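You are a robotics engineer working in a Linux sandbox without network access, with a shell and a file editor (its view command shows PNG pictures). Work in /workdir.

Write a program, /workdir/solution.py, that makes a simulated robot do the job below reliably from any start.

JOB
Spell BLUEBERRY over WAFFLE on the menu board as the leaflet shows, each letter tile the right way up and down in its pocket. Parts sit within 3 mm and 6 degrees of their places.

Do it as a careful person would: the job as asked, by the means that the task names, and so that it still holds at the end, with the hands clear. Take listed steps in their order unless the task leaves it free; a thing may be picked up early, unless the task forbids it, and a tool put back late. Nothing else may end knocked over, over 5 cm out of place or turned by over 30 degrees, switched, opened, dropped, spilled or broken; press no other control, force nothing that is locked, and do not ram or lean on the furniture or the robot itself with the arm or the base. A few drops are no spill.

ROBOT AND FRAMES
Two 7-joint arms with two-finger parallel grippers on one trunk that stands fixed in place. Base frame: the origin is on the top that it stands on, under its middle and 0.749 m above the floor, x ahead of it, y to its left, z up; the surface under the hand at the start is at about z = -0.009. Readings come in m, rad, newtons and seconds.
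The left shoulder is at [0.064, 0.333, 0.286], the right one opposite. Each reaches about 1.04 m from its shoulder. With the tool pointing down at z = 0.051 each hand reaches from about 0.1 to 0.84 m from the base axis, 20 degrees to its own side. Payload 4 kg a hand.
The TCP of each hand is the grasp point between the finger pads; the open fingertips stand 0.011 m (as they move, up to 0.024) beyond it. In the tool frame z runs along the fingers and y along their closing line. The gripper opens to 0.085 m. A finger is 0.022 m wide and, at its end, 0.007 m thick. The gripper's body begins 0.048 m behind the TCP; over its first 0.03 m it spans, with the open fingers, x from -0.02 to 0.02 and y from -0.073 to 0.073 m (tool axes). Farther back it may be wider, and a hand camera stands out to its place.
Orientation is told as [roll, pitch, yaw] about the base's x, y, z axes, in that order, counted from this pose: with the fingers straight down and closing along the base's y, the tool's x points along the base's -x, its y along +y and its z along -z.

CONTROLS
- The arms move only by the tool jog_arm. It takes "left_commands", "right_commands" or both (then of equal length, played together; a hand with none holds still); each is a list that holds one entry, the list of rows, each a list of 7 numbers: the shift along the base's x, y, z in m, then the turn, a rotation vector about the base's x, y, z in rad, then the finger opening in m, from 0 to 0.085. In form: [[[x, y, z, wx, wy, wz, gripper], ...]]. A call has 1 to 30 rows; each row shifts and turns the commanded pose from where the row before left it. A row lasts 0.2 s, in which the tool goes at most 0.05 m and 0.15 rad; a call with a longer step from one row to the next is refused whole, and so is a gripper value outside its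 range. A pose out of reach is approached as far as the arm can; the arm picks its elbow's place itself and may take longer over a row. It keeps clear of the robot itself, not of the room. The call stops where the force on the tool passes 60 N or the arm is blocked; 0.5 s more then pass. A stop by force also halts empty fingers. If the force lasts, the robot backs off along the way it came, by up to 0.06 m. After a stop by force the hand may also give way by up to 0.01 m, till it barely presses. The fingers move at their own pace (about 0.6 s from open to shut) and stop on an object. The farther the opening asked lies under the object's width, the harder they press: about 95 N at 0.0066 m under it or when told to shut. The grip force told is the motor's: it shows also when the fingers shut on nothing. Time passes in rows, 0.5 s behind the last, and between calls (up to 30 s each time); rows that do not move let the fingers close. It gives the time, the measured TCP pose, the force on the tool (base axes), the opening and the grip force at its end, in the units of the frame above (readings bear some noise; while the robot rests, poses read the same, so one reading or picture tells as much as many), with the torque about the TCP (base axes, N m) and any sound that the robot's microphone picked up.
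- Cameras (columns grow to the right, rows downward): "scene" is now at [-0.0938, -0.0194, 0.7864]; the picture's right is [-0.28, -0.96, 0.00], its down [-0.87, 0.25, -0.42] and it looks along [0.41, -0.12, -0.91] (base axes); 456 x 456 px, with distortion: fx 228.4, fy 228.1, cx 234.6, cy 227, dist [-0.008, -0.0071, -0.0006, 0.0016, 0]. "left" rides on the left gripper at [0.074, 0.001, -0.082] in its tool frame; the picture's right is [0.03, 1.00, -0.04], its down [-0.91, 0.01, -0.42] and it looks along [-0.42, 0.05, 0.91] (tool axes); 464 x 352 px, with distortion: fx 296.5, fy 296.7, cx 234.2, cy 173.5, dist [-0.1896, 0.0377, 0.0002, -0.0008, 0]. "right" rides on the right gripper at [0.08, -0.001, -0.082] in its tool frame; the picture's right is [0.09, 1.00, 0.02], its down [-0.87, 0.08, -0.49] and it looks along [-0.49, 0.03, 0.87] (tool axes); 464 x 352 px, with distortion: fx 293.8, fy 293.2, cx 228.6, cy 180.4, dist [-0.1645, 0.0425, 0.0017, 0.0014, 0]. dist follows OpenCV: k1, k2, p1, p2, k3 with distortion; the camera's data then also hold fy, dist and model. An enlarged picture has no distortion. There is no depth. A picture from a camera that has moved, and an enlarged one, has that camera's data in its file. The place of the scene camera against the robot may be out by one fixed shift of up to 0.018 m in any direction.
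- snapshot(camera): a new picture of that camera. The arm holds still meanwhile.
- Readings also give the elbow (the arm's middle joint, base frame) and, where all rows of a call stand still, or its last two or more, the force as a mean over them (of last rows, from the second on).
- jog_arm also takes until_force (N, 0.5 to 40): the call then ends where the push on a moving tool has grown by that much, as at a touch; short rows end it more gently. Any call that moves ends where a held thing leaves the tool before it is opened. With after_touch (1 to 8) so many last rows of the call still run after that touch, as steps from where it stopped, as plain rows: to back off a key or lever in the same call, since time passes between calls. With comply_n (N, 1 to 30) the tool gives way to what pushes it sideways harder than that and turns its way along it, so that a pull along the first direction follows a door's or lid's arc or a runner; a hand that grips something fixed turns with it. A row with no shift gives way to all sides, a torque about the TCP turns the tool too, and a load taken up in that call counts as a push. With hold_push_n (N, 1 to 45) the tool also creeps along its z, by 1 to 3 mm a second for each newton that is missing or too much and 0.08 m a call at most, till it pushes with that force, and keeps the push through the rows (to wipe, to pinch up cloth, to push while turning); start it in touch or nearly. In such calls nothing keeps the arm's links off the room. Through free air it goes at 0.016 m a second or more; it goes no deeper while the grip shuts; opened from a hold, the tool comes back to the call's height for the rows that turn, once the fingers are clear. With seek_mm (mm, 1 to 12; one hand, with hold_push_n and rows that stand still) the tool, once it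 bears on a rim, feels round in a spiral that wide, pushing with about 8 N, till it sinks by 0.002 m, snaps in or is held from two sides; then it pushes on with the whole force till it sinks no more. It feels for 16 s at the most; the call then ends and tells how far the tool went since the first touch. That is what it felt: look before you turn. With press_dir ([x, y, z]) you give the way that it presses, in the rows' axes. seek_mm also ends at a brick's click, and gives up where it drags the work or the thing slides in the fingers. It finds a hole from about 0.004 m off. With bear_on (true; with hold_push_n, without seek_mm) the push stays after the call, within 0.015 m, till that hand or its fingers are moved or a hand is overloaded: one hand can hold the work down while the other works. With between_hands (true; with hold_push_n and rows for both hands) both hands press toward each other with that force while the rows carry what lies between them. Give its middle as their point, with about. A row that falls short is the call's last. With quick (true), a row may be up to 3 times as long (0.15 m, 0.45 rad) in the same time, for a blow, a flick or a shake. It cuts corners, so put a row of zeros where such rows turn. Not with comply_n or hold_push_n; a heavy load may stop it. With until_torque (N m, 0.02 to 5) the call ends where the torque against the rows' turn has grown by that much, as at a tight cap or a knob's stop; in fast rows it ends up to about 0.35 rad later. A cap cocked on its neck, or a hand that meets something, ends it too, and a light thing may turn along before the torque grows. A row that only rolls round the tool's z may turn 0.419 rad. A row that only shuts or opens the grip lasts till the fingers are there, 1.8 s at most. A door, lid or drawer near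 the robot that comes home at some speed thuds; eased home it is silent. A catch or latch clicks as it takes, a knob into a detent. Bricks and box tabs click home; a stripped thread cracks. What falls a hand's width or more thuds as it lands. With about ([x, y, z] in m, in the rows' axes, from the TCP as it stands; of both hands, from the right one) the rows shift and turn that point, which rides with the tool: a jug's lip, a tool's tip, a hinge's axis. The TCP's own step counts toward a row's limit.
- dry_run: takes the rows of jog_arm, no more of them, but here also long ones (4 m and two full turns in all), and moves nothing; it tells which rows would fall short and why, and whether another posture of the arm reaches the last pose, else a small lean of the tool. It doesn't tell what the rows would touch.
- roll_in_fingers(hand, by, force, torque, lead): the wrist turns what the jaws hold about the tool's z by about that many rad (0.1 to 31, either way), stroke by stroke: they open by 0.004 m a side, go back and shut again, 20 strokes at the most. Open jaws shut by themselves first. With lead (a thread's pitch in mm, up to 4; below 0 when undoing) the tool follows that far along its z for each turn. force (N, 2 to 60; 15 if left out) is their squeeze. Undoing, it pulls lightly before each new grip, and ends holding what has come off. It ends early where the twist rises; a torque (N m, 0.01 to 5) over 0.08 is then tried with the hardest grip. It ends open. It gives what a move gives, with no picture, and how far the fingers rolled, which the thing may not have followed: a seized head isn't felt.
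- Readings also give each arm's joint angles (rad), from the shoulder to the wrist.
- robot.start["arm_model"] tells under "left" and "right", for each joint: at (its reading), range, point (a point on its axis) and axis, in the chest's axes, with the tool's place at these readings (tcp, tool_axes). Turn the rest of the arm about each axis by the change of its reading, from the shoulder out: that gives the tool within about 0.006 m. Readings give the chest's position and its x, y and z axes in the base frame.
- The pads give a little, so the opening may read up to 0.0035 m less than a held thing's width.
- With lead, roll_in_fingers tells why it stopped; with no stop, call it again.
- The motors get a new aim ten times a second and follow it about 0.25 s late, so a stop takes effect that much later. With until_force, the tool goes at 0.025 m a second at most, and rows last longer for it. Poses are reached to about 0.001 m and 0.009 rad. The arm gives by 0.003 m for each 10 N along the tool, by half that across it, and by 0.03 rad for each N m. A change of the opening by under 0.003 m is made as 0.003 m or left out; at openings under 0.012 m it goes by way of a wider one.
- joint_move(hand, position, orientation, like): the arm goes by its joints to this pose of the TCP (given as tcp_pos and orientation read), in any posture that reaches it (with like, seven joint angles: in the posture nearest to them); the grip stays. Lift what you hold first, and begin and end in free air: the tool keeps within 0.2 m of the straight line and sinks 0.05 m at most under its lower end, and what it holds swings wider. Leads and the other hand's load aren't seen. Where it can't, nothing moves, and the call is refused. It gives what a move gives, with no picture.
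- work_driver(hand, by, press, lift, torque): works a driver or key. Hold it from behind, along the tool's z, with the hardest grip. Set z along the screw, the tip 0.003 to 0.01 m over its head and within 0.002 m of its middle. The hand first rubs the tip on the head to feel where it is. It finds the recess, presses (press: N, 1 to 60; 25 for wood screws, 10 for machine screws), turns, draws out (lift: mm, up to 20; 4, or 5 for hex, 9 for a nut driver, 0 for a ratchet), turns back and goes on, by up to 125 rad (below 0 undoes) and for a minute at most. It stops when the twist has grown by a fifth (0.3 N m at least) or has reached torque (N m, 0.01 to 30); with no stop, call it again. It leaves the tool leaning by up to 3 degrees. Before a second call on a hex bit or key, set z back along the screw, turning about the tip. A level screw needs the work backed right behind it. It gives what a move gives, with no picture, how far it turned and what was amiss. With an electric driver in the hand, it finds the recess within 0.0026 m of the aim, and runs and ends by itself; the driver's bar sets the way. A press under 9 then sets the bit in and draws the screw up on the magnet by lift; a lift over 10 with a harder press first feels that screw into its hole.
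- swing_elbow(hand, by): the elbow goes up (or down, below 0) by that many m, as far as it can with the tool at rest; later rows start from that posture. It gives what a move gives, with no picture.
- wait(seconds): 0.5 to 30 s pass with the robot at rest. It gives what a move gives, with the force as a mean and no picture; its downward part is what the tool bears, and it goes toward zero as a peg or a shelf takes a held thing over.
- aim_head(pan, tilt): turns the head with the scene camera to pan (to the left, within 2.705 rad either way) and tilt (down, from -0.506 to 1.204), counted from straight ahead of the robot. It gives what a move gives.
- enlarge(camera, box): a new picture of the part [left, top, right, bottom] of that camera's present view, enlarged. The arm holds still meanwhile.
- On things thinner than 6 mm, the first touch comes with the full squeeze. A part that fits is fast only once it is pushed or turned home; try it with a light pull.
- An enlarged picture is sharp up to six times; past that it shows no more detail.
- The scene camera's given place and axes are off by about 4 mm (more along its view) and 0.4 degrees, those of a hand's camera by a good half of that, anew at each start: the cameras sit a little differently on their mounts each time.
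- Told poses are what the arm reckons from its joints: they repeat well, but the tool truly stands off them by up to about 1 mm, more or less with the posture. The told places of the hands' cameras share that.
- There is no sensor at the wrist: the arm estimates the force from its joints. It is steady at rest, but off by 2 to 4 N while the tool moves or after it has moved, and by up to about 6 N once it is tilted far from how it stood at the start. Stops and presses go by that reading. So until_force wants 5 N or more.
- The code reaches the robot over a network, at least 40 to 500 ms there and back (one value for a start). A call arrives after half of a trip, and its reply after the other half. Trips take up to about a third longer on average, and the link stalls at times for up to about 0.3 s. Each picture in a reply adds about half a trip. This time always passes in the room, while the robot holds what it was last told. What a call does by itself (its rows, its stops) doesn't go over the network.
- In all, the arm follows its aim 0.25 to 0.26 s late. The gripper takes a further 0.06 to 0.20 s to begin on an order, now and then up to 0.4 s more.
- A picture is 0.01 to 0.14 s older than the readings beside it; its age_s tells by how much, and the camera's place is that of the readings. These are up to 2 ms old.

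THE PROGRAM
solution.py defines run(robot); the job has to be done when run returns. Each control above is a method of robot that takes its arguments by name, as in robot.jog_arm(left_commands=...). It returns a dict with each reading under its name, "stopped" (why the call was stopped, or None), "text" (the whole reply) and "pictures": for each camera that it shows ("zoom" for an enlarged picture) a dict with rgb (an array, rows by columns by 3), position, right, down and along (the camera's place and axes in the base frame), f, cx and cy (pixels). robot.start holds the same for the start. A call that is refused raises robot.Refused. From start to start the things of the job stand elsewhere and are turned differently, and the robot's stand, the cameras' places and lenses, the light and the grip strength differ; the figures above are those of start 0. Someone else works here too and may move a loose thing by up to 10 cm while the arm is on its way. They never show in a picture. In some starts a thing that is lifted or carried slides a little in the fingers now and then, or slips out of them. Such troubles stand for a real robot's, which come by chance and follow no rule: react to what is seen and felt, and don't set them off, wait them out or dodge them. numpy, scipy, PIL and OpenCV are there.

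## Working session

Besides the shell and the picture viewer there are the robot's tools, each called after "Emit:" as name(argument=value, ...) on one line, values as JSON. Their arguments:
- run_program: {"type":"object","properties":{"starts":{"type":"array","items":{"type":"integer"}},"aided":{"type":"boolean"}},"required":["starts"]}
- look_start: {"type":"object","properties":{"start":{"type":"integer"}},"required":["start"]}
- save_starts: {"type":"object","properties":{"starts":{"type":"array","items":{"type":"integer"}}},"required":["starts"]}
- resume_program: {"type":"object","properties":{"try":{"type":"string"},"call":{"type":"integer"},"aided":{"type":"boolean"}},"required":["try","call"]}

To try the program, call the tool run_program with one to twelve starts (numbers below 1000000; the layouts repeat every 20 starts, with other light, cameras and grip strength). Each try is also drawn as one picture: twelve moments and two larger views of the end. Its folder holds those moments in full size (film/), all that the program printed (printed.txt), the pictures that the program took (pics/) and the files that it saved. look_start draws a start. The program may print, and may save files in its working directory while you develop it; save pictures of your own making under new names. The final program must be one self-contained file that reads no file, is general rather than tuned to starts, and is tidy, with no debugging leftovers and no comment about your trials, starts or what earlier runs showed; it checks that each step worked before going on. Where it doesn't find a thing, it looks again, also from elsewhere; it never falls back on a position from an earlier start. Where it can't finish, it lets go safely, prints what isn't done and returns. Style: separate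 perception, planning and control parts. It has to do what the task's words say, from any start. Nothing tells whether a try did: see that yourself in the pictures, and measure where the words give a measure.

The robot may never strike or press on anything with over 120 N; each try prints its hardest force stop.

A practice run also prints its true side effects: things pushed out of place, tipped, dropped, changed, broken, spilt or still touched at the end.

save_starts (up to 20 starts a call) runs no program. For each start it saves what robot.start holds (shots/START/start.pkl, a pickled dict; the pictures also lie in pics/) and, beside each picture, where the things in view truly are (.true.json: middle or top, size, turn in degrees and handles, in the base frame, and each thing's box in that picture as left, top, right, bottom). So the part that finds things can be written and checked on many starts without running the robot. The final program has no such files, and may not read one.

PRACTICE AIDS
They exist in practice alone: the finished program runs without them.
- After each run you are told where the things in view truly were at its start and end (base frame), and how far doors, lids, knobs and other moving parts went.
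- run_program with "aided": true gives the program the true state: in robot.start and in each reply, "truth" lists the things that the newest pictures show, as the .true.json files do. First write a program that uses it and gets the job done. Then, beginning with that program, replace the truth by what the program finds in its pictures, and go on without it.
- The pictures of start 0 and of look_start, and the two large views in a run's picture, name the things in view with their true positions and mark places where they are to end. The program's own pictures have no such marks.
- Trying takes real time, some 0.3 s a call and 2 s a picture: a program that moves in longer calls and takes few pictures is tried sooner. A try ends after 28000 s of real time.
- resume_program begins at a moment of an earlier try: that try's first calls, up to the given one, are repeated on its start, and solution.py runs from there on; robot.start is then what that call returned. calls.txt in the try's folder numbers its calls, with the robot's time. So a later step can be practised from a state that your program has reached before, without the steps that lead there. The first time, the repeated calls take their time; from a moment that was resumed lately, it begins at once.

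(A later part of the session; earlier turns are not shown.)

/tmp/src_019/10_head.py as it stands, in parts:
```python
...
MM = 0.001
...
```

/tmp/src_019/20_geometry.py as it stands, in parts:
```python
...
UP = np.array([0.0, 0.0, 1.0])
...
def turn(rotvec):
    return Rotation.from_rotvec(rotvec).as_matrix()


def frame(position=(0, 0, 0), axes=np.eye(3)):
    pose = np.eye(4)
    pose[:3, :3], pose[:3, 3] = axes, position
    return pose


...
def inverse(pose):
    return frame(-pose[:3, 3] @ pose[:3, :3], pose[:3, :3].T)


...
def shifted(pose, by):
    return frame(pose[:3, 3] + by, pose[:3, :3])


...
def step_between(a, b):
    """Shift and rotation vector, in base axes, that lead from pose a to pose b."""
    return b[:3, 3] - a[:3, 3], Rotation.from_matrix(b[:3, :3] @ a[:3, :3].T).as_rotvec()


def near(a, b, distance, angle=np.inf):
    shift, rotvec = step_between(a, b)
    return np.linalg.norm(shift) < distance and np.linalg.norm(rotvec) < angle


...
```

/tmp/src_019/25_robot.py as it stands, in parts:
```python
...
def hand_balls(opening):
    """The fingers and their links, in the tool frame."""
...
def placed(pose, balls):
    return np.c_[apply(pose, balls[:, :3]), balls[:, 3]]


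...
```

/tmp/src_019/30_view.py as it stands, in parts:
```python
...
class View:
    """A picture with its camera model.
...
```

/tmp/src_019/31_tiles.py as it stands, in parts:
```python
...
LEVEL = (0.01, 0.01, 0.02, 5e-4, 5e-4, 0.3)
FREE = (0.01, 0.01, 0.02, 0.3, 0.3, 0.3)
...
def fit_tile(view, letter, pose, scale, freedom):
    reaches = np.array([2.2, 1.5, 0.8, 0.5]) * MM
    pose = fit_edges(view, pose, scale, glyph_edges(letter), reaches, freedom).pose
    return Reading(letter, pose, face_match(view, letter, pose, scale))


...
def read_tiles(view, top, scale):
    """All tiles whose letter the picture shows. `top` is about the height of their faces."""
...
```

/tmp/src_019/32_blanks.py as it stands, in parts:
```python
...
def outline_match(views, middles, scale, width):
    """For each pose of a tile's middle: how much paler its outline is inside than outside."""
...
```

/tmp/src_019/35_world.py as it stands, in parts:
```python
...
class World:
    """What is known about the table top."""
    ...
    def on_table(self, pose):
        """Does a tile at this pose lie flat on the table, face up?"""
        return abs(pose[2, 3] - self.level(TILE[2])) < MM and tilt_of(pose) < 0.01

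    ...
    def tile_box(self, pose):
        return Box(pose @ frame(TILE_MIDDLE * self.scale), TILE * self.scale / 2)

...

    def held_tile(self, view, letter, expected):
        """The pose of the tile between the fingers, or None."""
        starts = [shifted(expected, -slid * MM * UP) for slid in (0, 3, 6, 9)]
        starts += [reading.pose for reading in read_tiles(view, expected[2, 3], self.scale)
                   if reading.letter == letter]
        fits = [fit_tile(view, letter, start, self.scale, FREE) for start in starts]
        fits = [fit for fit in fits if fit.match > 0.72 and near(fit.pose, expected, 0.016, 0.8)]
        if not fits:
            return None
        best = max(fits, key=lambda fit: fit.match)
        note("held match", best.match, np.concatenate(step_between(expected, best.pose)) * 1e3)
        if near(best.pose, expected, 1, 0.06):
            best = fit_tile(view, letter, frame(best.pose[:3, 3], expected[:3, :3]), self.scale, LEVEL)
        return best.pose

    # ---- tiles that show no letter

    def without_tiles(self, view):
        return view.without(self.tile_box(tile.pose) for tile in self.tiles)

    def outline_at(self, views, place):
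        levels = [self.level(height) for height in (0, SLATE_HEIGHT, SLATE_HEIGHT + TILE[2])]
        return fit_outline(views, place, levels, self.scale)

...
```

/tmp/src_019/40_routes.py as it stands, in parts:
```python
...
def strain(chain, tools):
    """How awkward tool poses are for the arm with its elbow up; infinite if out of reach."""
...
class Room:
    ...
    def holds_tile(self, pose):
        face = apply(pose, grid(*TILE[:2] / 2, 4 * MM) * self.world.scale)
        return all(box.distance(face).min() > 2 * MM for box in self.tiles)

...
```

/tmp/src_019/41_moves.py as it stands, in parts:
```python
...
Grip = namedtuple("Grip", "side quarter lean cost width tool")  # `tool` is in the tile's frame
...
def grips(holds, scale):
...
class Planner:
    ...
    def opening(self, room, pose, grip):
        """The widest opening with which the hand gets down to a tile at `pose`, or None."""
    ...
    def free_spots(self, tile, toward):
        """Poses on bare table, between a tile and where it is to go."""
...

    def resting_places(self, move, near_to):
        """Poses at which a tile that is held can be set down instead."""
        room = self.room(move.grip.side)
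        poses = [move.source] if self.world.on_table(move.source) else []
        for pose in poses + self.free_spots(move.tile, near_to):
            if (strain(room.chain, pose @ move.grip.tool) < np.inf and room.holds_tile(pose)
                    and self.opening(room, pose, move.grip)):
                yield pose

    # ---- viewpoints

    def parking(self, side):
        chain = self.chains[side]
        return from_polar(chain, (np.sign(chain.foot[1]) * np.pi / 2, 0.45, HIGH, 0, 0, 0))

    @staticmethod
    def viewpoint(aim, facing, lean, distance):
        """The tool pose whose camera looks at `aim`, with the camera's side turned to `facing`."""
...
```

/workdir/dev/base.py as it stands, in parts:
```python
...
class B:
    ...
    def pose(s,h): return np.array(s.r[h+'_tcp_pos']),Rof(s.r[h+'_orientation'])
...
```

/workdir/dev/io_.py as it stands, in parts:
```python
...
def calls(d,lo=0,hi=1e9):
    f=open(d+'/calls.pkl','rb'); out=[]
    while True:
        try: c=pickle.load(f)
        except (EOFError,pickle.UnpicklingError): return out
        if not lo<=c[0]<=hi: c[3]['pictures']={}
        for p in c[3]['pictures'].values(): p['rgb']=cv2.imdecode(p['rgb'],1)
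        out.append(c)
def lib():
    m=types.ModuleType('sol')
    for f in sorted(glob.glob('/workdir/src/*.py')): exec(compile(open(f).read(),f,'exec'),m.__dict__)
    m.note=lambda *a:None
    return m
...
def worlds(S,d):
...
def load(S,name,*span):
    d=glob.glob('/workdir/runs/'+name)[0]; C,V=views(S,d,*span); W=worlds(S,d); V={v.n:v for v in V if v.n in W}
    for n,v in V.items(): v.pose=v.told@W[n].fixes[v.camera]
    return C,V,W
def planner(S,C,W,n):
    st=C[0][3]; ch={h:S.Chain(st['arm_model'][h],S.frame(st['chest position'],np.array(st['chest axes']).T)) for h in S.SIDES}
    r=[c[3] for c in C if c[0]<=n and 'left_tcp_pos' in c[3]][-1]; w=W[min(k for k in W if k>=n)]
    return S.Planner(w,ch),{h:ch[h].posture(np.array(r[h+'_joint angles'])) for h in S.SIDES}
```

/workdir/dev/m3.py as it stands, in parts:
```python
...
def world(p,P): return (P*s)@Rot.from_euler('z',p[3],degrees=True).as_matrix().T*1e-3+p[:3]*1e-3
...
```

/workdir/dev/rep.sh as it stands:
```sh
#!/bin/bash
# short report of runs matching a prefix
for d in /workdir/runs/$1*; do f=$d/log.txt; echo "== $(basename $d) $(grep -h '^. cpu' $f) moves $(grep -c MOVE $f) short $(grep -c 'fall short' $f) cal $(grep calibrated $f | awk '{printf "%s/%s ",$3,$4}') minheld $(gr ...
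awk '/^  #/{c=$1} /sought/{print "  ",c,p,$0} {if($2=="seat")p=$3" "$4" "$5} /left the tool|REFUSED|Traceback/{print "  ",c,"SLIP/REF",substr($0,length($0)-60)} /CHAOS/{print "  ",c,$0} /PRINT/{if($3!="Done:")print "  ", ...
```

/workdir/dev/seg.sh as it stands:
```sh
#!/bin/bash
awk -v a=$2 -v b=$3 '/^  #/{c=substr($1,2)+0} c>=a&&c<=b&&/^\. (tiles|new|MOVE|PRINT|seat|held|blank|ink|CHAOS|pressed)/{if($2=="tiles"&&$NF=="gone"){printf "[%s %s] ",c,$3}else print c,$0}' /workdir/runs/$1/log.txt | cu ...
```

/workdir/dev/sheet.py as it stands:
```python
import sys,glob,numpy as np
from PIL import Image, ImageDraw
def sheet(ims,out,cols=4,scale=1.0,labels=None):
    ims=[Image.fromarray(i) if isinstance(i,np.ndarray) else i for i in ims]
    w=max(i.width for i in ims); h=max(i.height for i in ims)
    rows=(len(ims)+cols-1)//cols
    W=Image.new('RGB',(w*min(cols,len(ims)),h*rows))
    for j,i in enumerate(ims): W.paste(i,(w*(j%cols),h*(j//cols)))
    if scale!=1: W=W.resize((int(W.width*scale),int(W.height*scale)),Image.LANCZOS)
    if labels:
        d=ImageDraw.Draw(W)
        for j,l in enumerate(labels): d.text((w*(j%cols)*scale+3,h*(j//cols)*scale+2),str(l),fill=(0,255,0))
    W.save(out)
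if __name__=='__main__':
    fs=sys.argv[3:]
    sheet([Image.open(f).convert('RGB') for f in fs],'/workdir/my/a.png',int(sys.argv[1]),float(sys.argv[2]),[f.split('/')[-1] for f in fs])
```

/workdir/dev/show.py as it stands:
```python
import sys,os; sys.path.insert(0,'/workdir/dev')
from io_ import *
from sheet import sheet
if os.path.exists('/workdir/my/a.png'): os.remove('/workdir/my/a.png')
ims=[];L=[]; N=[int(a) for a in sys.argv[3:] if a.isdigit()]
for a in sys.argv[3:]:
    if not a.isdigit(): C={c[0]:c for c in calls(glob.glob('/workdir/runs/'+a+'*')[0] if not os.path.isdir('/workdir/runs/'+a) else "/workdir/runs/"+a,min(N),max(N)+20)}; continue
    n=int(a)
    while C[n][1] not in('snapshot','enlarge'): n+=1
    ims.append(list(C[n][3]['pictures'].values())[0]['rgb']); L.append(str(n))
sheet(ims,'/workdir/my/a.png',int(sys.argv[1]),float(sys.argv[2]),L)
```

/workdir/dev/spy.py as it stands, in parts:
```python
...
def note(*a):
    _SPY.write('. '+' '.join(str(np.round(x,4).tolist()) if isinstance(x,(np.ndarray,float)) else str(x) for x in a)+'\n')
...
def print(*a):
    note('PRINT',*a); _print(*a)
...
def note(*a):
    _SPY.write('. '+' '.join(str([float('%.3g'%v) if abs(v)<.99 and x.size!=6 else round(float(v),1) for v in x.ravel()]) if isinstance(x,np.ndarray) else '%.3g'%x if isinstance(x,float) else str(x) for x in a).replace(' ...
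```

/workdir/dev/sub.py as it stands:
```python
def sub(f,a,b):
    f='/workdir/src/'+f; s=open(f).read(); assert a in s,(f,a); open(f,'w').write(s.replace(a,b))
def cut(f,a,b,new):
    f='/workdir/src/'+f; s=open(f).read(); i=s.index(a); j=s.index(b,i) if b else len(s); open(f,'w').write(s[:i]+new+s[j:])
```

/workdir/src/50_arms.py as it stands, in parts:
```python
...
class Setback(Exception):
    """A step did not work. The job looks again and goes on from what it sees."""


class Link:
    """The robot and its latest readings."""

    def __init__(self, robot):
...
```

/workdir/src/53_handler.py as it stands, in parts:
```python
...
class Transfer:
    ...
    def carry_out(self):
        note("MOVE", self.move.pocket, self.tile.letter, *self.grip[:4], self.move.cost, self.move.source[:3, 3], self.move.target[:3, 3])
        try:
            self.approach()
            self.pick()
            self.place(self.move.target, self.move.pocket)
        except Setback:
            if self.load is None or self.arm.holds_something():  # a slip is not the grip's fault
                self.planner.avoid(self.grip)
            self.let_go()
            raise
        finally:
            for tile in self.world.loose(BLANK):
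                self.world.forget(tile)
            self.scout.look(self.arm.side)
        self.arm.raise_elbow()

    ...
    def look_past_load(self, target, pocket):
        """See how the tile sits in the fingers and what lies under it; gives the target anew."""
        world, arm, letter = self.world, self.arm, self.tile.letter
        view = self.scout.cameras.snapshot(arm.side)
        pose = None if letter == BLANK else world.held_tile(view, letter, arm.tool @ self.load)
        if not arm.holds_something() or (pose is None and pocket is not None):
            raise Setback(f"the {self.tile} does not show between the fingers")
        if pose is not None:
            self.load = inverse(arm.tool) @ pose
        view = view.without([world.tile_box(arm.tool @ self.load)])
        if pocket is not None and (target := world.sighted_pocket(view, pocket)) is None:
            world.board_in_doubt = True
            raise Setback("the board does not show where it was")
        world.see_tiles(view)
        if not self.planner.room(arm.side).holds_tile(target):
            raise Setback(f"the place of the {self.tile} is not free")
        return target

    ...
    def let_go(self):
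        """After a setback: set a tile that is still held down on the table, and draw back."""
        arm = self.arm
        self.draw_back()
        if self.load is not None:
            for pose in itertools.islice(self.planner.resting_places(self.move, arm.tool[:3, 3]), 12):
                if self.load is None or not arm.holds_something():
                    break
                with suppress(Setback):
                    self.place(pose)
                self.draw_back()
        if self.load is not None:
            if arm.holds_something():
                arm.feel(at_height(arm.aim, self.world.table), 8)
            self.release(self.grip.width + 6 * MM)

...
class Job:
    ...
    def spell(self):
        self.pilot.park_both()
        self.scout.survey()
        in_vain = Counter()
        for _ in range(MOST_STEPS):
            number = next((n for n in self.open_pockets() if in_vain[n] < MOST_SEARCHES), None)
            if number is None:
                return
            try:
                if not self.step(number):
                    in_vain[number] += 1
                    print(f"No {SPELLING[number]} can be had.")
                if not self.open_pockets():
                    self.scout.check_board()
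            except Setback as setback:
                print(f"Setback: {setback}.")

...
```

```bash
cd /workdir; dev/rep.sh 020
```

```text
== 020_start150 . cpu 117 moves 17 short 0 cal 163/0.465 168/0.625  minheld 0.886 pressed -0.5 
== 020_start151 . cpu 117 moves 15 short 0 cal 157/0.379 157/0.372  minheld 0.925 pressed 0.3 3.2 2.5 2.6 -0.1 -0.1 -0.8 
   #176 [0.4 -0.0 3.3 . sought [0.0981 -0.49 0.0]
   #233 [0.2 -0.4 2.1 . sought [0.437 0.243 0.0]
   #238 [0.3 -0.4 2.9 . sought [0.0835 0.596 0.0]
== 020_start152 . cpu 125 moves 22 short 0 cal 127/2.06 143/0.307  minheld 0.904 pressed -0.0 2.0 2.6 3.2 
   #146 . PRINT Setback: the fingers have no room beside the E.
   #193 SLIP/REF g left the tool; the commanded pose is now the measured one']
   #195 . PRINT Setback: the left hand lost its tile.
   #218 . tiles BRW gone R
   #219 . PRINT Setback: the R does not show where it was.
   #242 [-0.1 -0.2 2.5 . sought [-0.412 0.283 0.0]
   #297 [0.4 0.3 3.0 . sought [0.3 0.4 0.0]
   #302 [0.5 0.5 3.6 . sought [0.0428 -0.0287 0.0]
== 020_start153 . cpu 120 moves 17 short 0 cal 180/0.723 181/0.71  minheld 0.865 pressed -0.4 -0.3 3.2 -0.8 -0.5 
   #288 [0.4 0.3 3.4 . sought [-0.496 -0.062 0.0]
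== 020_start154 . cpu 121 moves 19 short 0 cal 167/0.275 177/0.372  minheld 0.887 pressed -0.7 -0.8 0.2 2.4 0.1 
   #119 . tiles YRL gone L
   #119 . PRINT Setback: the fingers did not close on the L.
   #382 [-0.3 -0.1 2.6 . sought [0.117 -0.486 0.0]
== 020_start155 . cpu 195 moves 21 short 0 cal 158/0.386 164/0.41  minheld 0.859 pressed -0.6 
   #302 . PRINT Setback: the hand finds no way for the W.
== 020_start156 . cpu 131 moves 20 short 0 cal 137/1.4 140/0.341  minheld 0.797 pressed 2.9 
   #106 . tiles UB gone R
   #109 [-0.4 1.5 2.9 . sought [0.0707 0.495 0.0]
   #113 [1.5 1.0 5.1 . sought [-0.153 0.942 0.0]
   #117 [0.7 0.4 5.3 . sought [-0.643 0.844 0.0]
   #126 . PRINT Setback: the L does not go down.
== 020_start157 . cpu 123 moves 16 short 0 cal 157/0.451 166/0.519  minheld 0.859 pressed -0.7 0.1 2.5 -0.8 3.5 2.3 2.9 1.9 
   #200 [0.1 -0.2 2.9 . sought [0.18 0.466 0.0]
   #224 [0.2 0.2 3.5 . sought [-0.492 0.0894 0.0]
   #248 [0.3 -0.2 2.7 . sought [-0.38 0.325 0.0]
   #363 [-0.0 -0.2 3.4 . sought [0.111 0.488 0.0]
   #368 [0.2 0.1 2.1 . sought [0.0328 0.981 0.0]
== 020_start158 . cpu 149 moves 24 short 0 cal 151/0.378 161/0.351  minheld 0.838 pressed -0.2 0.5 2.9 2.8 3.0 2.8 2.5 -0.2 2.8 -0.1 0.3 3.1 
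   #92 . tiles B gone B
   #92 . PRINT Setback: the fingers did not close on the B.
   #219 [-0.6 0.2 3.1 . sought [0.144 0.479 0.0]
   #264 [-0.1 0.2 3.2 . sought [0.49 -0.0981 0.0]
   #269 [0.2 -0.2 3.2 . sought [0.392 0.392 0.0]
   #307 [-0.2 -0.1 3.1 . sought [0.134 0.482 0.0]
   #312 [-0.1 -0.4 2.8 . sought [-0.189 0.863 0.0]
   #374 [-0.8 -0.0 3.4 . sought [-0.197 0.46 0.0]
   #442 . PRINT Setback: the fingers have no room beside the L.
   #460 . PRINT Setback: the left hand was held up.
   #522 [-0.2 0.1 3.3 . sought [0.108 0.488 0.0]
== 020_start159 . cpu 180 moves 24 short 0 cal 153/0.368 155/0.443  minheld 0.726 pressed 3.7 -0.2 -1.4 3.3 2.6 
   #169 [0.5 -0.6 3.9 . sought [-0.434 -0.248 0.0]
   #422 [0.2 -0.9 3.2 . sought [-0.325 0.38 0.0]
   #427 [0.2 -0.8 2.6 . sought [0.175 0.38 0.0]
```

```bash
cd /workdir && awk '/^  #/{c=substr($1,2)+0} c>=96&&c<=150' runs/020_start156/log.txt | grep "MOVE\|held\|board\|seat" | cut -c1-110; echo; awk '/^  #/{c=substr($1,2)+0} c>=454&&c<=459' runs/020_start158/log.txt | grep -v "board" | cut -c1-330; grep -B1 "held match 0.7" runs/020_start159/log.txt | cut -c1-80
```

```text
. board fit 204 0.833
. board [-0.17 0.233 0.0] -92.8
. MOVE 1 L right 0 35 0.921 3.01 [0.141 0.272 0.018] [0.352 0.0823 0.0349]
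. board fit 0 0
. held match 0.872 [-0.6 0.5 0.5 97.7 121.3 -5.5]
. board fit 87 0.897
. board fit 87 0.897
. seat [-0.4 1.5 2.9 3.8 3.9 5.8] [0.6 0.6 1.2]
. held match 0.84 [0.8 0.0 0.0 70.7 72.5 -7.5]
. board fit 115 0.991
. board fit 116 1
. seat [1.5 1.0 5.1 5.5 -0.0 -2.5] [-0.2 0.4 0.3]
. held match 0.892 [-0.3 0.1 0.3 -1.7 -4.1 0.2]
. board fit 119 1
. board fit 110 0.991
. seat [0.7 0.4 5.3 7.4 1.9 -2.1] [-0.5 -0.1 -0.4]
. held match 0.952 [-0.0 -0.3 -0.1 24.8 -15.9 4.0]
. seat [0.8 0.7 6.8 -3.9 5.0 4.8] [-0.1 -0.4 -0.8]
. board fit 0 0
. board fit 754 0.986
. board [-0.358 -1.2 2.78e-14] -92.8
. board fit 774 0.996
. board [0.339 0.482 0.0] -92.8
. board fit 542 0.959
. board [-0.0958 -0.166 0.0] -92.8
. MOVE None L right 2 -24 1.71 5.57 [0.143 0.279 0.018] [0.177 0.135 0.018]
. board fit 0 0
. board fit 0 0

  #454 snapshot t {'camera': 'left'}  
. held match 0.905 [-3.5 0.3 -8.7 125.4 718.9 -13.3]
. tiles W gone 
  #455 jog_arm t894.0  l n8 [0.1036,-0.1034,0.0543] [0.133,0.904,-3.053] q[1.6,1.1,-0.7,1.8,1.3,1.6,-3.0] F[1.0,0.8,-3.1] w0.032/82.6 ["left hand out of reach, approached as far as the arm can: row 6 (row 6: the arm would meet the robot's body; short by 0.004 m and 0.105 rad)"]
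. off [4.2 -0.7 7.8 40.4 230.6 -6.3]
  #456 jog_arm t895.1  l n2 [0.1038,-0.1034,0.0719] [0.133,0.902,-3.053] q[1.6,1.1,-0.7,1.8,1.3,1.6,-3.0] F[1.3,0.4,-3.4] w0.032/82.3 
. off [0.2 0.0 0.6 -0.2 2.0 0.0]
  #457 jog_arm t903.5 {'until_force': 8} l n30 [0.1035,-0.1037,0.0446] [0.133,0.904,-3.053] q[1.6,1.1,-0.6,1.8,1.3,1.5,-3.1] F[0.2,0.6,-2.5] w0.032/82.0 
. off [-0.3 -0.3 46.2 0.2 -2.0 -0.0]
  #458 jog_arm t904.9  l n3 [0.1035,-0.1037,0.0446] [0.133,0.904,-3.053] q[1.6,1.1,-0.6,1.8,1.3,1.5,-3.1] F[0.1,0.6,-2.2] w0.0384/0.0 
  #459 jog_arm t906.0  l n2 [0.1032,-0.1032,0.0709] [0.133,0.902,-3.053] q[1.6,1.1,-0.7,1.8,1.3,1.6,-3.0] F[0.8,1.5,-2.6] w0.0384/0.1 
. off [-0.3 0.5 -0.4 -0.2 2.0 0.0]
  #400 snapshot t {'camera': 'right'}  
. held match 0.78 [-0.2 -1.2 -0.6 -24.8 30.9 2.5]
--
  #538 snapshot t {'camera': 'right'}  
. held match 0.726 [0.2 -0.6 -1.9 -64.9 26.2 41.6]
```

```bash
cd /workdir && python3 dev/show.py 3 0.9 020_start156 106 111 115 >/dev/null; cp my/a.png my/b.png; python3 dev/show.py 3 0.9 020_start158 454 460 020_start159 538; python3 -c "
import cv2,numpy as np
cv2.imwrite('my/c.png',np.vstack([cv2.imread('my/b.png'),cv2.imread('my/a.png')]))"; dev/seg.sh 020_start158 420 475 120 | grep -o "[0-9]* \. \(MOVE\|held\|PRINT\|seat\|new\).*"; python3 - <<'EOF'
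import sys; sys.path.insert(0,'/workdir/dev')
from io_ import *
C=calls('runs/020_start158',0,0)
print([l[:300] for l in C[457][3]['text'].split('\n') if not l.startswith(('left_','right_','chest','head'))],C[457][3]['stopped'])
EOF
```

```text
432 . held match 0.925 [0.1 -0.1 -0.1 35.8 -4.0 -0.2]
434 . seat [-0.0 0.2 3.4 -4.7 -2.9 -2.0] [-0.6 0.0 0.2]
438 . new tile F [0.222 -0.169 0.0251] -91.2 1.48e-06
438 . MOVE None L left 1 0 0 1.81 [0.122 -0.0132 0.00912] [0.117 -0.105 0.00912]
442 . PRINT Setback: the fingers have no room beside the L.
442 . MOVE None L left 3 24 0.632 3.51 [0.122 -0.0137 0.00912] [0.117 -0.105 0.00912]
454 . held match 0.905 [-3.5 0.3 -8.7 125.4 718.9 -13.3]
460 . new tile L [0.133 -0.109 0.00912] -70.7 1.21e-06
460 . PRINT Setback: the left hand was held up.
460 . MOVE 13 L right 2 24 0.632 5.62 [0.133 -0.109 0.00912] [0.221 -0.207 0.0251]
474 . held match 0.91 [-0.4 -0.2 -0.5 29.0 -37.3 -9.5]
['time: 903.5', "left joints allow a turn about the tool's z of: [3.491, 0.0]"] None
```

View /workdir/my/c.png

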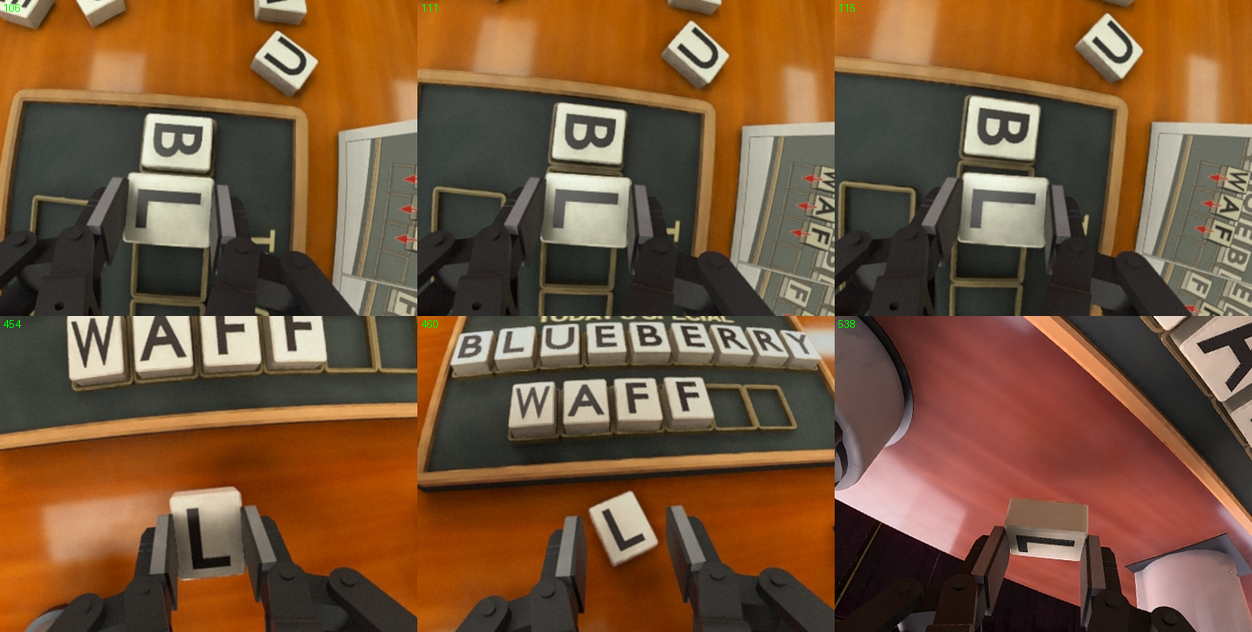

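```bash
cd /workdir && cat > dev/held_set.py <<'EOF'
# collects all first held views of dev runs into my/held.pkl
import sys,os; sys.path.insert(0,'/workdir/dev')
from io_ import *
S=lib(); out=[]
for d in sorted(sum((glob.glob('/workdir/runs/%s*'%p) for p in sys.argv[1:]),[])):
    L=open(d+'/log.txt').read().split('\n'); todo=[]
    for i,l in enumerate(L):
        a=l.split()
        if not a: continue
        if a[0][0]=='#':
            n=int(a[0][1:])
            if a[1]=='snapshot': snap=n
            if "'until_force': 8" in l: pf,pv=n,snap
        elif a[1]=='MOVE': mv=a; first=True
        elif a[1]=='held' and first: first=False; todo.append((n,mv,pf,pv))
    C={c[0]:c for c in calls(d)}; W=worlds(S,d)
    def tool(r,h): return S.frame(r[h+'_tcp_pos'],S.Rotation.from_euler('xyz',r[h+'_orientation']).as_matrix()@S.TOOL_DOWN)
    for n,mv,pf,pv in todo:
        h=mv[4]; w=W[n]; r=C[n-1][3]; T=tool(r,h); Tp=tool(C[pf][3],h)
        src=min((t for t in W[pv].tiles if t.letter==mv[3]),key=lambda t:np.linalg.norm(t.pose[:3,3]-Tp[:3,3]))
        g=min((g for g in S.grips(S.ALL_HOLDS,w.scale) if g[:3]==(h,int(mv[5]),int(float(mv[6])))),key=lambda g:np.linalg.norm((src.pose@g.tool-Tp)[:3,3]))
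        p=dict(C[n][3]['pictures'][h]); p['rgb']=cv2.imencode('.png',p['rgb'])[1]
        out.append(dict(run=d[-3:],n=n,letter=mv[3],pocket=mv[2],grip=tuple(g),T=T,pic=p,fix=w.fixes[h],scale=w.scale,table=w.table,width=r[h+'_grip_width']))
pickle.dump(out,open('/workdir/my/held.pkl','wb')); print(len(out))
EOF
python3 dev/held_set.py 013 019 020; cat > dev/held_eval.py <<'EOF'
import sys; sys.path.insert(0,'/workdir/dev')
from io_ import *
S=lib(); H=pickle.load(open('/workdir/my/held.pkl','rb'))
def get(x):
    p=dict(x['pic']); p['rgb']=cv2.imdecode(p['rgb'],1); g=S.Grip(*x['grip'])
    v=S.View(g.side,p,x['fix'],S.placed(x['T'],S.hand_balls(x['width']))); w=S.World(); w.scale,w.table=x['scale'],x['table']
    return v,w,g,x['T']@S.inverse(g.tool)
def dev(x,e,p):
    s,r=S.step_between(e,p); A=x['T'][:3,:3]; B=np.c_[np.cross(A[:,1],S.UP),A[:,1],S.UP]
    return np.r_[s@B,r@B]*1e3
EOF
cat > /tmp/t.py <<'EOF'
import sys; sys.path.insert(0,'/workdir/dev')
from held_eval import *
R=[]
for x in H:
    v,w,g,e=get(x); p=w.held_tile(v,x['letter'],e)
    fr=S.fit_tile(v,x['letter'],p,w.scale,S.FREE); lv=S.fit_tile(v,x['letter'],S.frame(p[:3,3],e[:3,:3]),w.scale,S.LEVEL)
    l2=S.fit_tile(v,x['letter'],e,w.scale,S.LEVEL); lv=max(lv,l2,key=lambda f:f.match)
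    om=S.outline_match([v],np.array([w.tile_box(f.pose).pose for f in (fr,lv)]),w.scale,1e-3)
    d=dev(x,e,fr.pose); d2=dev(x,e,lv.pose); R.append(np.r_[g.lean,d,d2[:3]])
    if np.linalg.norm(d[3:])>85 or np.linalg.norm(d[:3])>3.7: print(x['run'],x['n'],x['letter'],g.quarter,g.lean,d.round(0).astype(int).tolist(),'%.3f %.3f'%(fr.match,lv.match),om.round(2),d2[:3].round(1).tolist())
R=np.array(R)
for l in np.unique(R[:,0]): k=R[:,0]==l; print(l,k.sum(),(1.48*np.median(np.abs(R[k,1:]),0)).round(1).tolist())
EOF
time python3 /tmp/t.py
```

```text
541
127 401 L 3 12 [3, 0, -7, 24, -162, 12] 0.935 0.909 [0.5  0.88] [-0.5, 0.2, 1.6]
128 116 L 2 0 [0, 1, 0, -11, -84, -17] 0.913 0.940 [0.57 0.67] [0.3, 1.1, -0.7]
128 300 A 2 0 [0, 1, -4, -6, -11, 1] 0.921 0.920 [0.67 0.67] [0.0, 1.1, -3.5]
128 386 E 3 -35 [4, 1, -1, 6, -5, -7] 0.894 0.890 [0.66 0.66] [3.6, 0.8, -1.0]
132 427 E 1 -12 [4, 0, -3, -12, -27, 2] 0.924 0.917 [0.58 0.73] [0.5, -0.2, -0.4]
133 394 E 3 -24 [6, 0, -3, 4, -17, 2] 0.917 0.914 [0.33 0.54] [3.8, 0.3, -1.5]
136 117 L 0 35 [0, 0, 2, -82, 90, 1] 0.881 0.879 [0.77 0.72] [0.4, -0.3, 1.4]
136 390 L 2 0 [1, 1, -5, -20, -42, -22] 0.931 0.935 [0.74 0.73] [0.7, 0.5, -4.4]
141 333 L 2 35 [0, 0, 0, 38, 89, 9] 0.950 0.948 [0.75 0.73] [-0.4, 0.5, -0.1]
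142 341 Y 0 12 [-1, 0, -4, 0, 7, -1] 0.933 0.933 [0.84 0.85] [-0.7, -0.1, -4.3]
142 452 L 2 24 [-1, 0, -4, -5, -69, -7] 0.873 0.879 [0.49 0.48] [-0.6, 0.1, -3.3]
143 212 R 2 0 [0, 0, -4, 1, -4, 4] 0.888 0.888 [0.74 0.74] [-0.3, 0.2, -4.4]
145 429 F 2 0 [0, 0, -4, -2, -39, 0] 0.870 0.871 [0.68 0.67] [-0.1, -0.2, -3.4]
146 138 U 0 0 [1, 0, -5, -3, -3, -7] 0.929 0.929 [0.85 0.86] [1.2, -0.2, -5.2]
146 346 A 0 12 [0, 0, -5, 17, -49, 8] 0.933 0.936 [0.86 0.89] [-0.4, -0.1, -3.8]
149 161 B 0 0 [0, 0, -4, 1, -21, 1] 0.924 0.925 [0.79 0.8 ] [-0.4, -0.1, -4.1]
152 85 B 0 0 [0, 0, -4, 0, -9, 4] 0.930 0.932 [0.81 0.81] [0.2, -0.1, -4.3]
152 407 L 2 0 [1, 0, -5, -18, -40, -16] 0.904 0.910 [0.66 0.67] [0.3, 0.0, -4.4]
152 425 E 1 -35 [3, 0, -3, -9, -14, -11] 0.948 0.931 [0.51 0.61] [1.5, -0.5, -2.4]
155 477 E 1 -35 [4, 0, -1, -6, -5, -11] 0.931 0.929 [0.36 0.47] [3.1, -0.0, -0.6]
156 106 L 0 35 [0, -1, 1, -186, 148, -13] 0.873 0.870 [0.56 0.67] [-0.4, -0.8, 0.8]
156 157 L 2 -24 [0, 0, 0, -11, -125, -9] 0.866 0.945 [0.65 0.67] [0.0, -0.6, 0.5]
156 415 L 0 -24 [0, 0, 1, 29, -103, 41] 0.792 0.947 [0.65 0.75] [2.6, -0.9, -0.8]
157 340 L 3 -12 [12, -1, -10, 9, -100, 6] 0.859 0.856 [0.23 0.83] [0.3, -0.5, -1.0]
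158 413 F 1 -12 [3, 0, -3, -15, -42, -8] 0.838 0.844 [0.57 0.72] [2.4, -0.4, -2.0]
158 454 L 3 24 [4, 0, -9, -123, -725, -13] 0.905 0.883 [-0.01  0.84] [-0.0, 0.1, 0.7]
159 285 R 2 12 [1, 0, -6, 2, -21, 4] 0.888 0.891 [0.6  0.61] [0.4, 0.3, -5.3]
159 366 A 2 12 [0, 0, -4, -6, 42, 2] 0.872 0.867 [0.57 0.32] [1.1, 0.2, -5.7]
159 557 L 2 12 [1, 0, -4, -18, -6, -11] 0.828 0.828 [0.51 0.52] [0.8, 0.3, -3.4]
159 576 E 1 12 [0, 0, -4, -2, 6, -2] 0.936 0.936 [0.46 0.42] [0.3, 0.4, -4.6]
159 595 E 2 24 [-1, 0, -4, 16, -65, 1] 0.883 0.888 [0.54 0.51] [-1.0, 0.3, -4.2]
-35.0 6 [2.9, 0.9, 1.4, 9.4, 14.0, 11.1, 3.3, 0.8, 1.4]
-24.0 18 [0.6, 0.5, 1.0, 7.7, 23.1, 6.0, 1.3, 0.4, 1.1]
-12.0 14 [0.9, 0.4, 1.3, 5.8, 29.4, 9.1, 0.7, 0.4, 0.9]
0.0 351 [0.7, 0.3, 1.0, 7.9, 28.5, 5.6, 0.7, 0.3, 0.9]
12.0 92 [0.5, 0.4, 1.0, 9.3, 24.8, 4.6, 0.5, 0.3, 1.0]
24.0 35 [0.5, 0.3, 0.8, 10.1, 19.8, 4.1, 0.5, 0.3, 0.8]
35.0 20 [0.5, 0.3, 1.1, 31.4, 23.4, 4.4, 0.5, 0.4, 0.9]
45.0 5 [0.6, 0.3, 0.8, 6.0, 38.4, 11.4, 0.6, 0.3, 0.9]
real	3m32.903s
user	6m54.545s
sys	0m0.718s
```

```bash
cd /workdir && cat > /tmp/e.py <<'EOF'
import sys; sys.path.insert(0,'/workdir/dev')
from sub import *
cut('35_world.py','    def held_tile(self','    # ---- tiles that show no letter','''    def held_tile(self, view, letter, expected):
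        """The pose of the tile between the fingers, or None.

        One letter tells its slant poorly, so it counts as turned only if that fits much better.
        """
        slid = [shifted(expected, -way * MM * UP) for way in (0, 3, 6, 9)]
        turned = [fit_tile(view, letter, start, self.scale, FREE) for start in slid]
        turned += [fit for fit in read_tiles(view, expected[2, 3], self.scale) if fit.letter == letter]
        slid += [frame(fit.pose[:3, 3], expected[:3, :3]) for fit in turned]
        fits = [fit_tile(view, letter, start, self.scale, LEVEL) for start in slid]
        fits += [fit._replace(match=fit.match - 0.05) for fit in turned]
        fits = [fit for fit in fits if fit.match > 0.7 and near(fit.pose, expected, 0.016, 0.8)]
        best = max(fits, key=lambda fit: fit.match, default=None)
        note("held match", *((best.match, np.concatenate(step_between(expected, best.pose)) * 1e3) if best else (0,)))
        return best and best.pose

''')
sub('53_handler.py','''            self.load = inverse(arm.tool) @ pose
''','''            self.load = inverse(arm.tool) @ pose
        if not near(inverse(self.load), self.grip.tool, 0.01, 0.15):
            self.grip = self.grip._replace(tool=inverse(self.load))
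''')
sub('53_handler.py','''            for pose in itertools.islice(self.planner.resting_places(self.move, arm.tool[:3, 3]), 12):
''','''            places = self.planner.resting_places(self.tile, self.grip, arm.tool[:3, 3])
            for pose in itertools.islice(places, 12):
''')
cut('41_moves.py','    def resting_places','    # ---- viewpoints','''    def resting_places(self, tile, grip, near_to):
        """Poses at which a tile that is held can be set down instead."""
        room = self.room(grip.side)
        poses = [tile.pose] if self.world.on_table(tile.pose) else []
        for pose in poses + self.free_spots(tile, near_to):
            if (strain(room.chain, pose @ grip.tool) < np.inf and room.holds_tile(pose)
                    and self.opening(room, pose, grip)):
                yield pose

''')
EOF
python3 /tmp/e.py; cat > /tmp/t.py <<'EOF'
import sys; sys.path.insert(0,'/workdir/dev')
from held_eval import *
R=[]; M=[]
S.note=lambda *a:M.append(a[1])
for x in H:
    v,w,g,e=get(x); p=w.held_tile(v,x['letter'],e)
    if p is None: print('none',x['run'],x['n'],x['letter'],g.quarter,g.lean,x['pocket']); continue
    d=dev(x,e,p); R.append(np.r_[g.lean,d,M[-1]])
    if np.linalg.norm(d[3:])>22 or (np.linalg.norm(d[:2])>2 and g.lean>=0) or d[2]>2.5: print(x['run'],x['n'],x['letter'],g.quarter,g.lean,d.round(1).tolist(),'%.3f'%M[-1])
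R=np.array(R)
for l in np.unique(R[:,0]): k=R[:,0]==l; print(l,k.sum(),(1.48*np.median(np.abs(R[k,1:7]),0)).round(1).tolist(),R[k,7].min().round(3))
EOF
time OMP_NUM_THREADS=1 OPENBLAS_NUM_THREADS=1 python3 /tmp/t.py
```

```text
127 169 U 0 0 [-0.4, 0.2, 3.3, 0.0, -0.4, 0.7] 0.929
144 252 Y 2 0 [2.0, -0.2, -0.4, 0.0, 0.0, -4.9] 0.917
-35.0 6 [3.3, 0.8, 1.4, 0.2, 0.7, 7.2] 0.808
-24.0 18 [1.2, 0.4, 1.0, 0.2, 0.4, 4.1] 0.84
-12.0 14 [0.7, 0.4, 0.9, 0.1, 0.6, 5.3] 0.844
0.0 351 [0.7, 0.3, 0.9, 0.1, 0.4, 3.9] 0.837
12.0 92 [0.5, 0.3, 1.0, 0.0, 0.2, 4.0] 0.828
24.0 35 [0.5, 0.3, 0.8, 0.0, 0.1, 3.2] 0.861
35.0 20 [0.5, 0.4, 0.9, 0.0, 0.0, 4.7] 0.834
45.0 5 [0.6, 0.3, 0.9, 0.0, 0.0, 10.3] 0.863
real	3m51.635s
user	3m53.917s
sys	0m2.119s
```

```bash
cd /workdir && cat > /tmp/t.py <<'EOF'
import sys; sys.path.insert(0,'/workdir/dev')
from held_eval import *
for ang in (-0.4,-0.2,-0.1,0.1,0.2,0.4):
    o=[]
    for x in H[3::30]:
        v,w,g,e=get(x); true=w.held_tile(v,x['letter'],e); A=x['T'][:3,:3]; c=e[:3,3]-0.005*S.UP
        e2=S.frame(c)@S.frame(axes=S.turn(A[:,1]*ang))@S.frame(-c)@e
        p=w.held_tile(v,x['letter'],e2); o.append('-' if p is None else '%d'%(np.linalg.norm(S.step_between(true,p)[1])*100))
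    print(ang,' '.join(o))
EOF
OMP_NUM_THREADS=1 OPENBLAS_NUM_THREADS=1 python3 /tmp/t.py; awk '/^  #/{c=substr($1,2)+0} c>=284&&c<=302' runs/020_start155/log.txt | grep "MOVE\|PRINT\|held\|jog" | cut -c1-150
```

```text
-0.4 0 0 1 0 0 0 0 0 0 1 0 0 40 0 0 0 0 39
-0.2 0 0 1 0 0 1 0 19 0 1 0 0 19 0 19 0 0 20
-0.1 9 9 10 10 9 1 9 9 9 10 9 10 9 9 9 9 0 9
0.1 0 10 10 9 10 1 9 10 10 10 0 10 9 10 10 10 10 10
0.2 0 0 1 0 0 1 0 20 20 1 0 0 19 0 0 0 0 20
0.4 0 1 1 0 0 0 0 0 0 - 0 0 40 0 0 0 0 40
. MOVE None W left 1 24 0.632 7.71 [0.338 0.567 0.0142] [0.132 0.15 0.0142]
  #286 jog_arm t703.9  r n30 [0.44,-0.5869,0.3694] [0.078,0.0,1.588] q[-0.3,0.4,0.4,1.2,-0.1,1.7,-0.9] F[1.1,0.1,0.2] w0.0536/0.1 
  #287 jog_arm t708.2  r n14 [0.0604,-0.7809,0.3691] [0.0,0.0,1.575] q[-1.2,0.4,0.6,1.3,-0.2,1.6,0.2] F[1.9,-1.2,-0.3] w0.0536/0.0 
  #289 jog_arm t712.8  l n17 [0.3381,0.5616,0.0789] [0.0,0.424,-1.457] q[2.5,-0.5,2.8,2.3,1.2,0.6,-2.4] F[1.5,-0.6,-1.0] w0.0448/0.1 
  #291 jog_arm t714.9  l n3 [0.3387,0.5626,0.05] [0.0,0.422,-1.457] q[2.4,-0.6,2.7,2.3,1.4,0.7,-2.6] F[-0.2,-1.5,2.8] w0.0448/0.3 
  #292 jog_arm t717.5 {'until_force': 8} l n9 [0.3388,0.5634,0.0307] [0.002,0.422,-1.457] q[2.4,-0.7,2.6,2.3,1.6,0.7,-2.8] F[-0.7,-1.6,0.3] w0.0448/0.
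  #293 jog_arm t719.3  l n3 [0.3386,0.5633,0.0307] [0.0,0.422,-1.457] q[2.4,-0.7,2.6,2.3,1.6,0.7,-2.8] F[-0.5,-1.8,1.2] w0.0344/72.6 
  #294 jog_arm t721.2  l n5 [0.338,0.5635,0.079] [0.002,0.422,-1.455] q[2.3,-0.6,2.6,2.3,1.3,0.7,-2.5] F[-2.1,-4.0,-1.1] w0.0344/72.7 
  #296 jog_arm t723.6  l n2 [0.3387,0.5624,0.0787] [0.0,0.422,-1.457] q[2.3,-0.6,2.6,2.3,1.3,0.7,-2.5] F[-1.9,-4.0,-0.6] w0.0344/72.6 
. held match 0.859 [-0.1 -0.6 -1.0 -36.7 -14.0 -0.4]
  #298 jog_arm t725.8  l n3 [0.3388,0.563,0.0509] [0.002,0.414,-1.464] q[2.3,-0.7,2.6,2.3,1.5,0.7,-2.6] F[-0.8,-0.6,-1.0] w0.0344/72.6 
  #299 jog_arm t728.4 {'until_force': 12} l n9 [0.339,0.5637,0.0307] [-0.002,0.422,-1.457] q[2.4,-0.7,2.6,2.3,1.6,0.7,-2.8] F[0.0,-0.8,3.8] w0.0344/72
  #300 jog_arm t730.0  l n3 [0.339,0.5629,0.0283] [-0.002,0.422,-1.457] q[2.4,-0.7,2.6,2.3,1.6,0.7,-2.8] F[0.3,-0.4,-0.8] w0.0448/0.1 
  #301 jog_arm t731.6  l n4 [0.3385,0.5633,0.0787] [0.0,0.422,-1.457] q[2.3,-0.6,2.6,2.3,1.3,0.7,-2.5] F[-0.9,0.1,-1.4] w0.0448/0.1 
. PRINT Setback: the hand finds no way for the W.
. MOVE None W left 3 -24 1.71 6.62 [0.339 0.568 0.0142] [0.132 0.15 0.0142]
```

```bash
cd /workdir && cat > /tmp/e.py <<'EOF'
import sys; sys.path.insert(0,'/workdir/dev')
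from sub import *
sub('35_world.py','fit.match - 0.05','fit.match - 0.04')
sub('50_arms.py','''goes on from what it sees."""

''','''goes on from what it sees."""


FAULTS = (Setback, ValueError, cv2.error)  # the last two come of fits that have no solution

''')
sub('53_handler.py','''        except Setback:
            if self.load is None''','''        except FAULTS:
            if self.load is None''')
sub('53_handler.py','''except Setback as setback:
                print(f"Setback: {setback}.")''','''except FAULTS as fault:
                print(f"Setback: {fault}.")''')
sub('53_handler.py','''except Setback as setback:
            print(f"Stopped: {setback}.")''','''except FAULTS as fault:
            print(f"Stopped: {fault}.")''')
EOF
python3 /tmp/e.py
cat > final.sh <<'EOF'
#!/bin/bash
cd /workdir && cat src/*.py | grep -v '^ *note(' > solution.py && python3 -c "import ast;ast.parse(open('solution.py').read())" && wc -l solution.py
EOF
chmod +x final.sh; awk 'length>100 && $0!~/^ *note\(/{print substr(FILENAME,5,2)":"FNR":"$0}' src/*.py; python3 -m pyflakes --version; python3 -m pycodestyle --version
```

```text
25:29:    balls = [(x, inner + y, tip, 0) for x in np.linspace(-0.5, 0.5, 7) * PAD[0] for y in (0, PAD[1])]
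30:28:            cv2.circle(self.covered, self.project(robot_balls[k, :3]).astype(int), int(radius), 1, -1)
30:92:    xs, ys = (step * np.arange(-int(half / step), int(half / step) + 1) for half in (half_x, half_y))
30:164:        fit = Fit(pose, points / scale, clear & (np.abs(offset - jacobian @ step) < 1.5 * tolerance))
31:113:    peaks = ((by_letter >= np.roll(by_letter, 1, 1)) & (by_letter > np.roll(by_letter, -1, 1))).ravel()
31:122:    """Poses that bring face points onto the points `seen` of the level `top`: flat, then slanted."""
32:63:        frame(views[0].on_level(pixel, level + tile_height(rest) * scale / 2), turn(UP * yaw) @ rest)
33:19:        line = pocket + np.outer(np.linspace(-0.8, 0.8, 14) * RIM_INNER[1 - axis], np.cross(UP, out))
33:52:        pairs = apply(pose, (np.array([points, points + 14 * MM * inward]) + RIM_HEIGHT * UP) * scale)
33:53:        wood, slate = sample(view.rgb[..., 0], view.project(pairs))[:, view.shows(pairs).all(axis=0)]
33:71:        return (np.abs(points[..., 0] - middle[0]) < half[0]) & (np.abs(points[..., 1] - middle[1]) < half[1])
33:142:    return apply(flat(*(line[first] + line[last]) / 2, np.arctan2(foot[1], foot[0])), LEAFLET * width)
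35:67:        return (np.abs(apply(inverse(self.board.pose), pose[:3, 3])) < BOARD * self.scale / 2)[:2].all()
35:227:                            if letter == tile.letter and near(pose, self.pocket(number), 2.2 * MM, 0.06)), None)
35:243:        turned += [fit for fit in read_tiles(view, expected[2, 3], self.scale) if fit.letter == letter]
35:300:            self.fixes, self.table, self.scale, poses = calibrate(self.sightings, self.table, self.scale)
35:303:            self.move_board(at_height(poses.get(self.board, self.board.pose), self.level(SLATE_HEIGHT)))
40:71:    forearm = unit(line * np.cos(drop)[..., None] + np.cross(sideways, line) * np.sin(drop)[..., None])
40:108:        return all((solid.distance(balls[:, :3]) - balls[:, 3]).min() > gap for solid, gap in solids)
40:129:            if (not near(posture.tool, tool, 1 * MM, 0.01) or self.chain.slack(posture.angles) < slack
40:136:        """Clear ways from start to goal after which the arm can also go through the poses `then`."""
41:45:    """The cheapest way from pose 0 to a goal: its cost, and (pose, grip) to take and leave by turns.
41:98:            costs[steep, k] = grip.cost + strain(self.chains[grip.side], tools[:, steep]).max(axis=0)
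41:136:        """Which leg, as (tile pose, grip) for taking and leaving by turns, can't be gone? Or None."""
41:173:                return Move(cost, tile, choice[k], tile.pose, poses[stop], number if stop == 1 else None)
41:236:            tools = [self.viewpoint(aim, np.arctan2(*(aim - chain.foot)[1::-1]) + roll, lean, distance)
50:57:        return self.reading("grip_width") > self.opening + 3 * MM and self.reading("finger_force") > 5
50:84:            shift, rotvec = np.array(step_between(self.aim, self.tool)) / min(self.calls_since_stop, 3)
50:109:        self.jog(straight(self.aim, shifted(tool, -7 * MM * UP), 0.7 * MM) + [tool], until_force=force)
50:141:        return self.view("scene", self.link.call("enlarge", camera="scene", box=box)["pictures"]["zoom"])
52:28:            viewpoints = self.planner.viewpoints(place, 0.22, self.pilot.active, [facing], [-0.3, -0.1])
52:41:            for view in self.overviews(place, 0.52) if by_hand else [self.cameras.zoom(scene, place, 0.27)]:
52:76:                                self.sweep(everywhere, by_hand=False), self.sweep(everywhere, by_hand=True))
52:89:        """Look over the table round the board: from the head, then by hand while letters are missing."""
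53:46:        return self.tile in self.world.loose() and near(self.tile.pose, self.move.source, 0.01, 0.25)
53:51:        seen = [tile] if tile.letter == BLANK else []  # such a one has just been seen from all round
53:192:            move = number not in world.filled() and self.planner.next_move(number, self.pilot.postures())
python3.13: No module named pyflakes
python3.13: No module named pycodestyle
```

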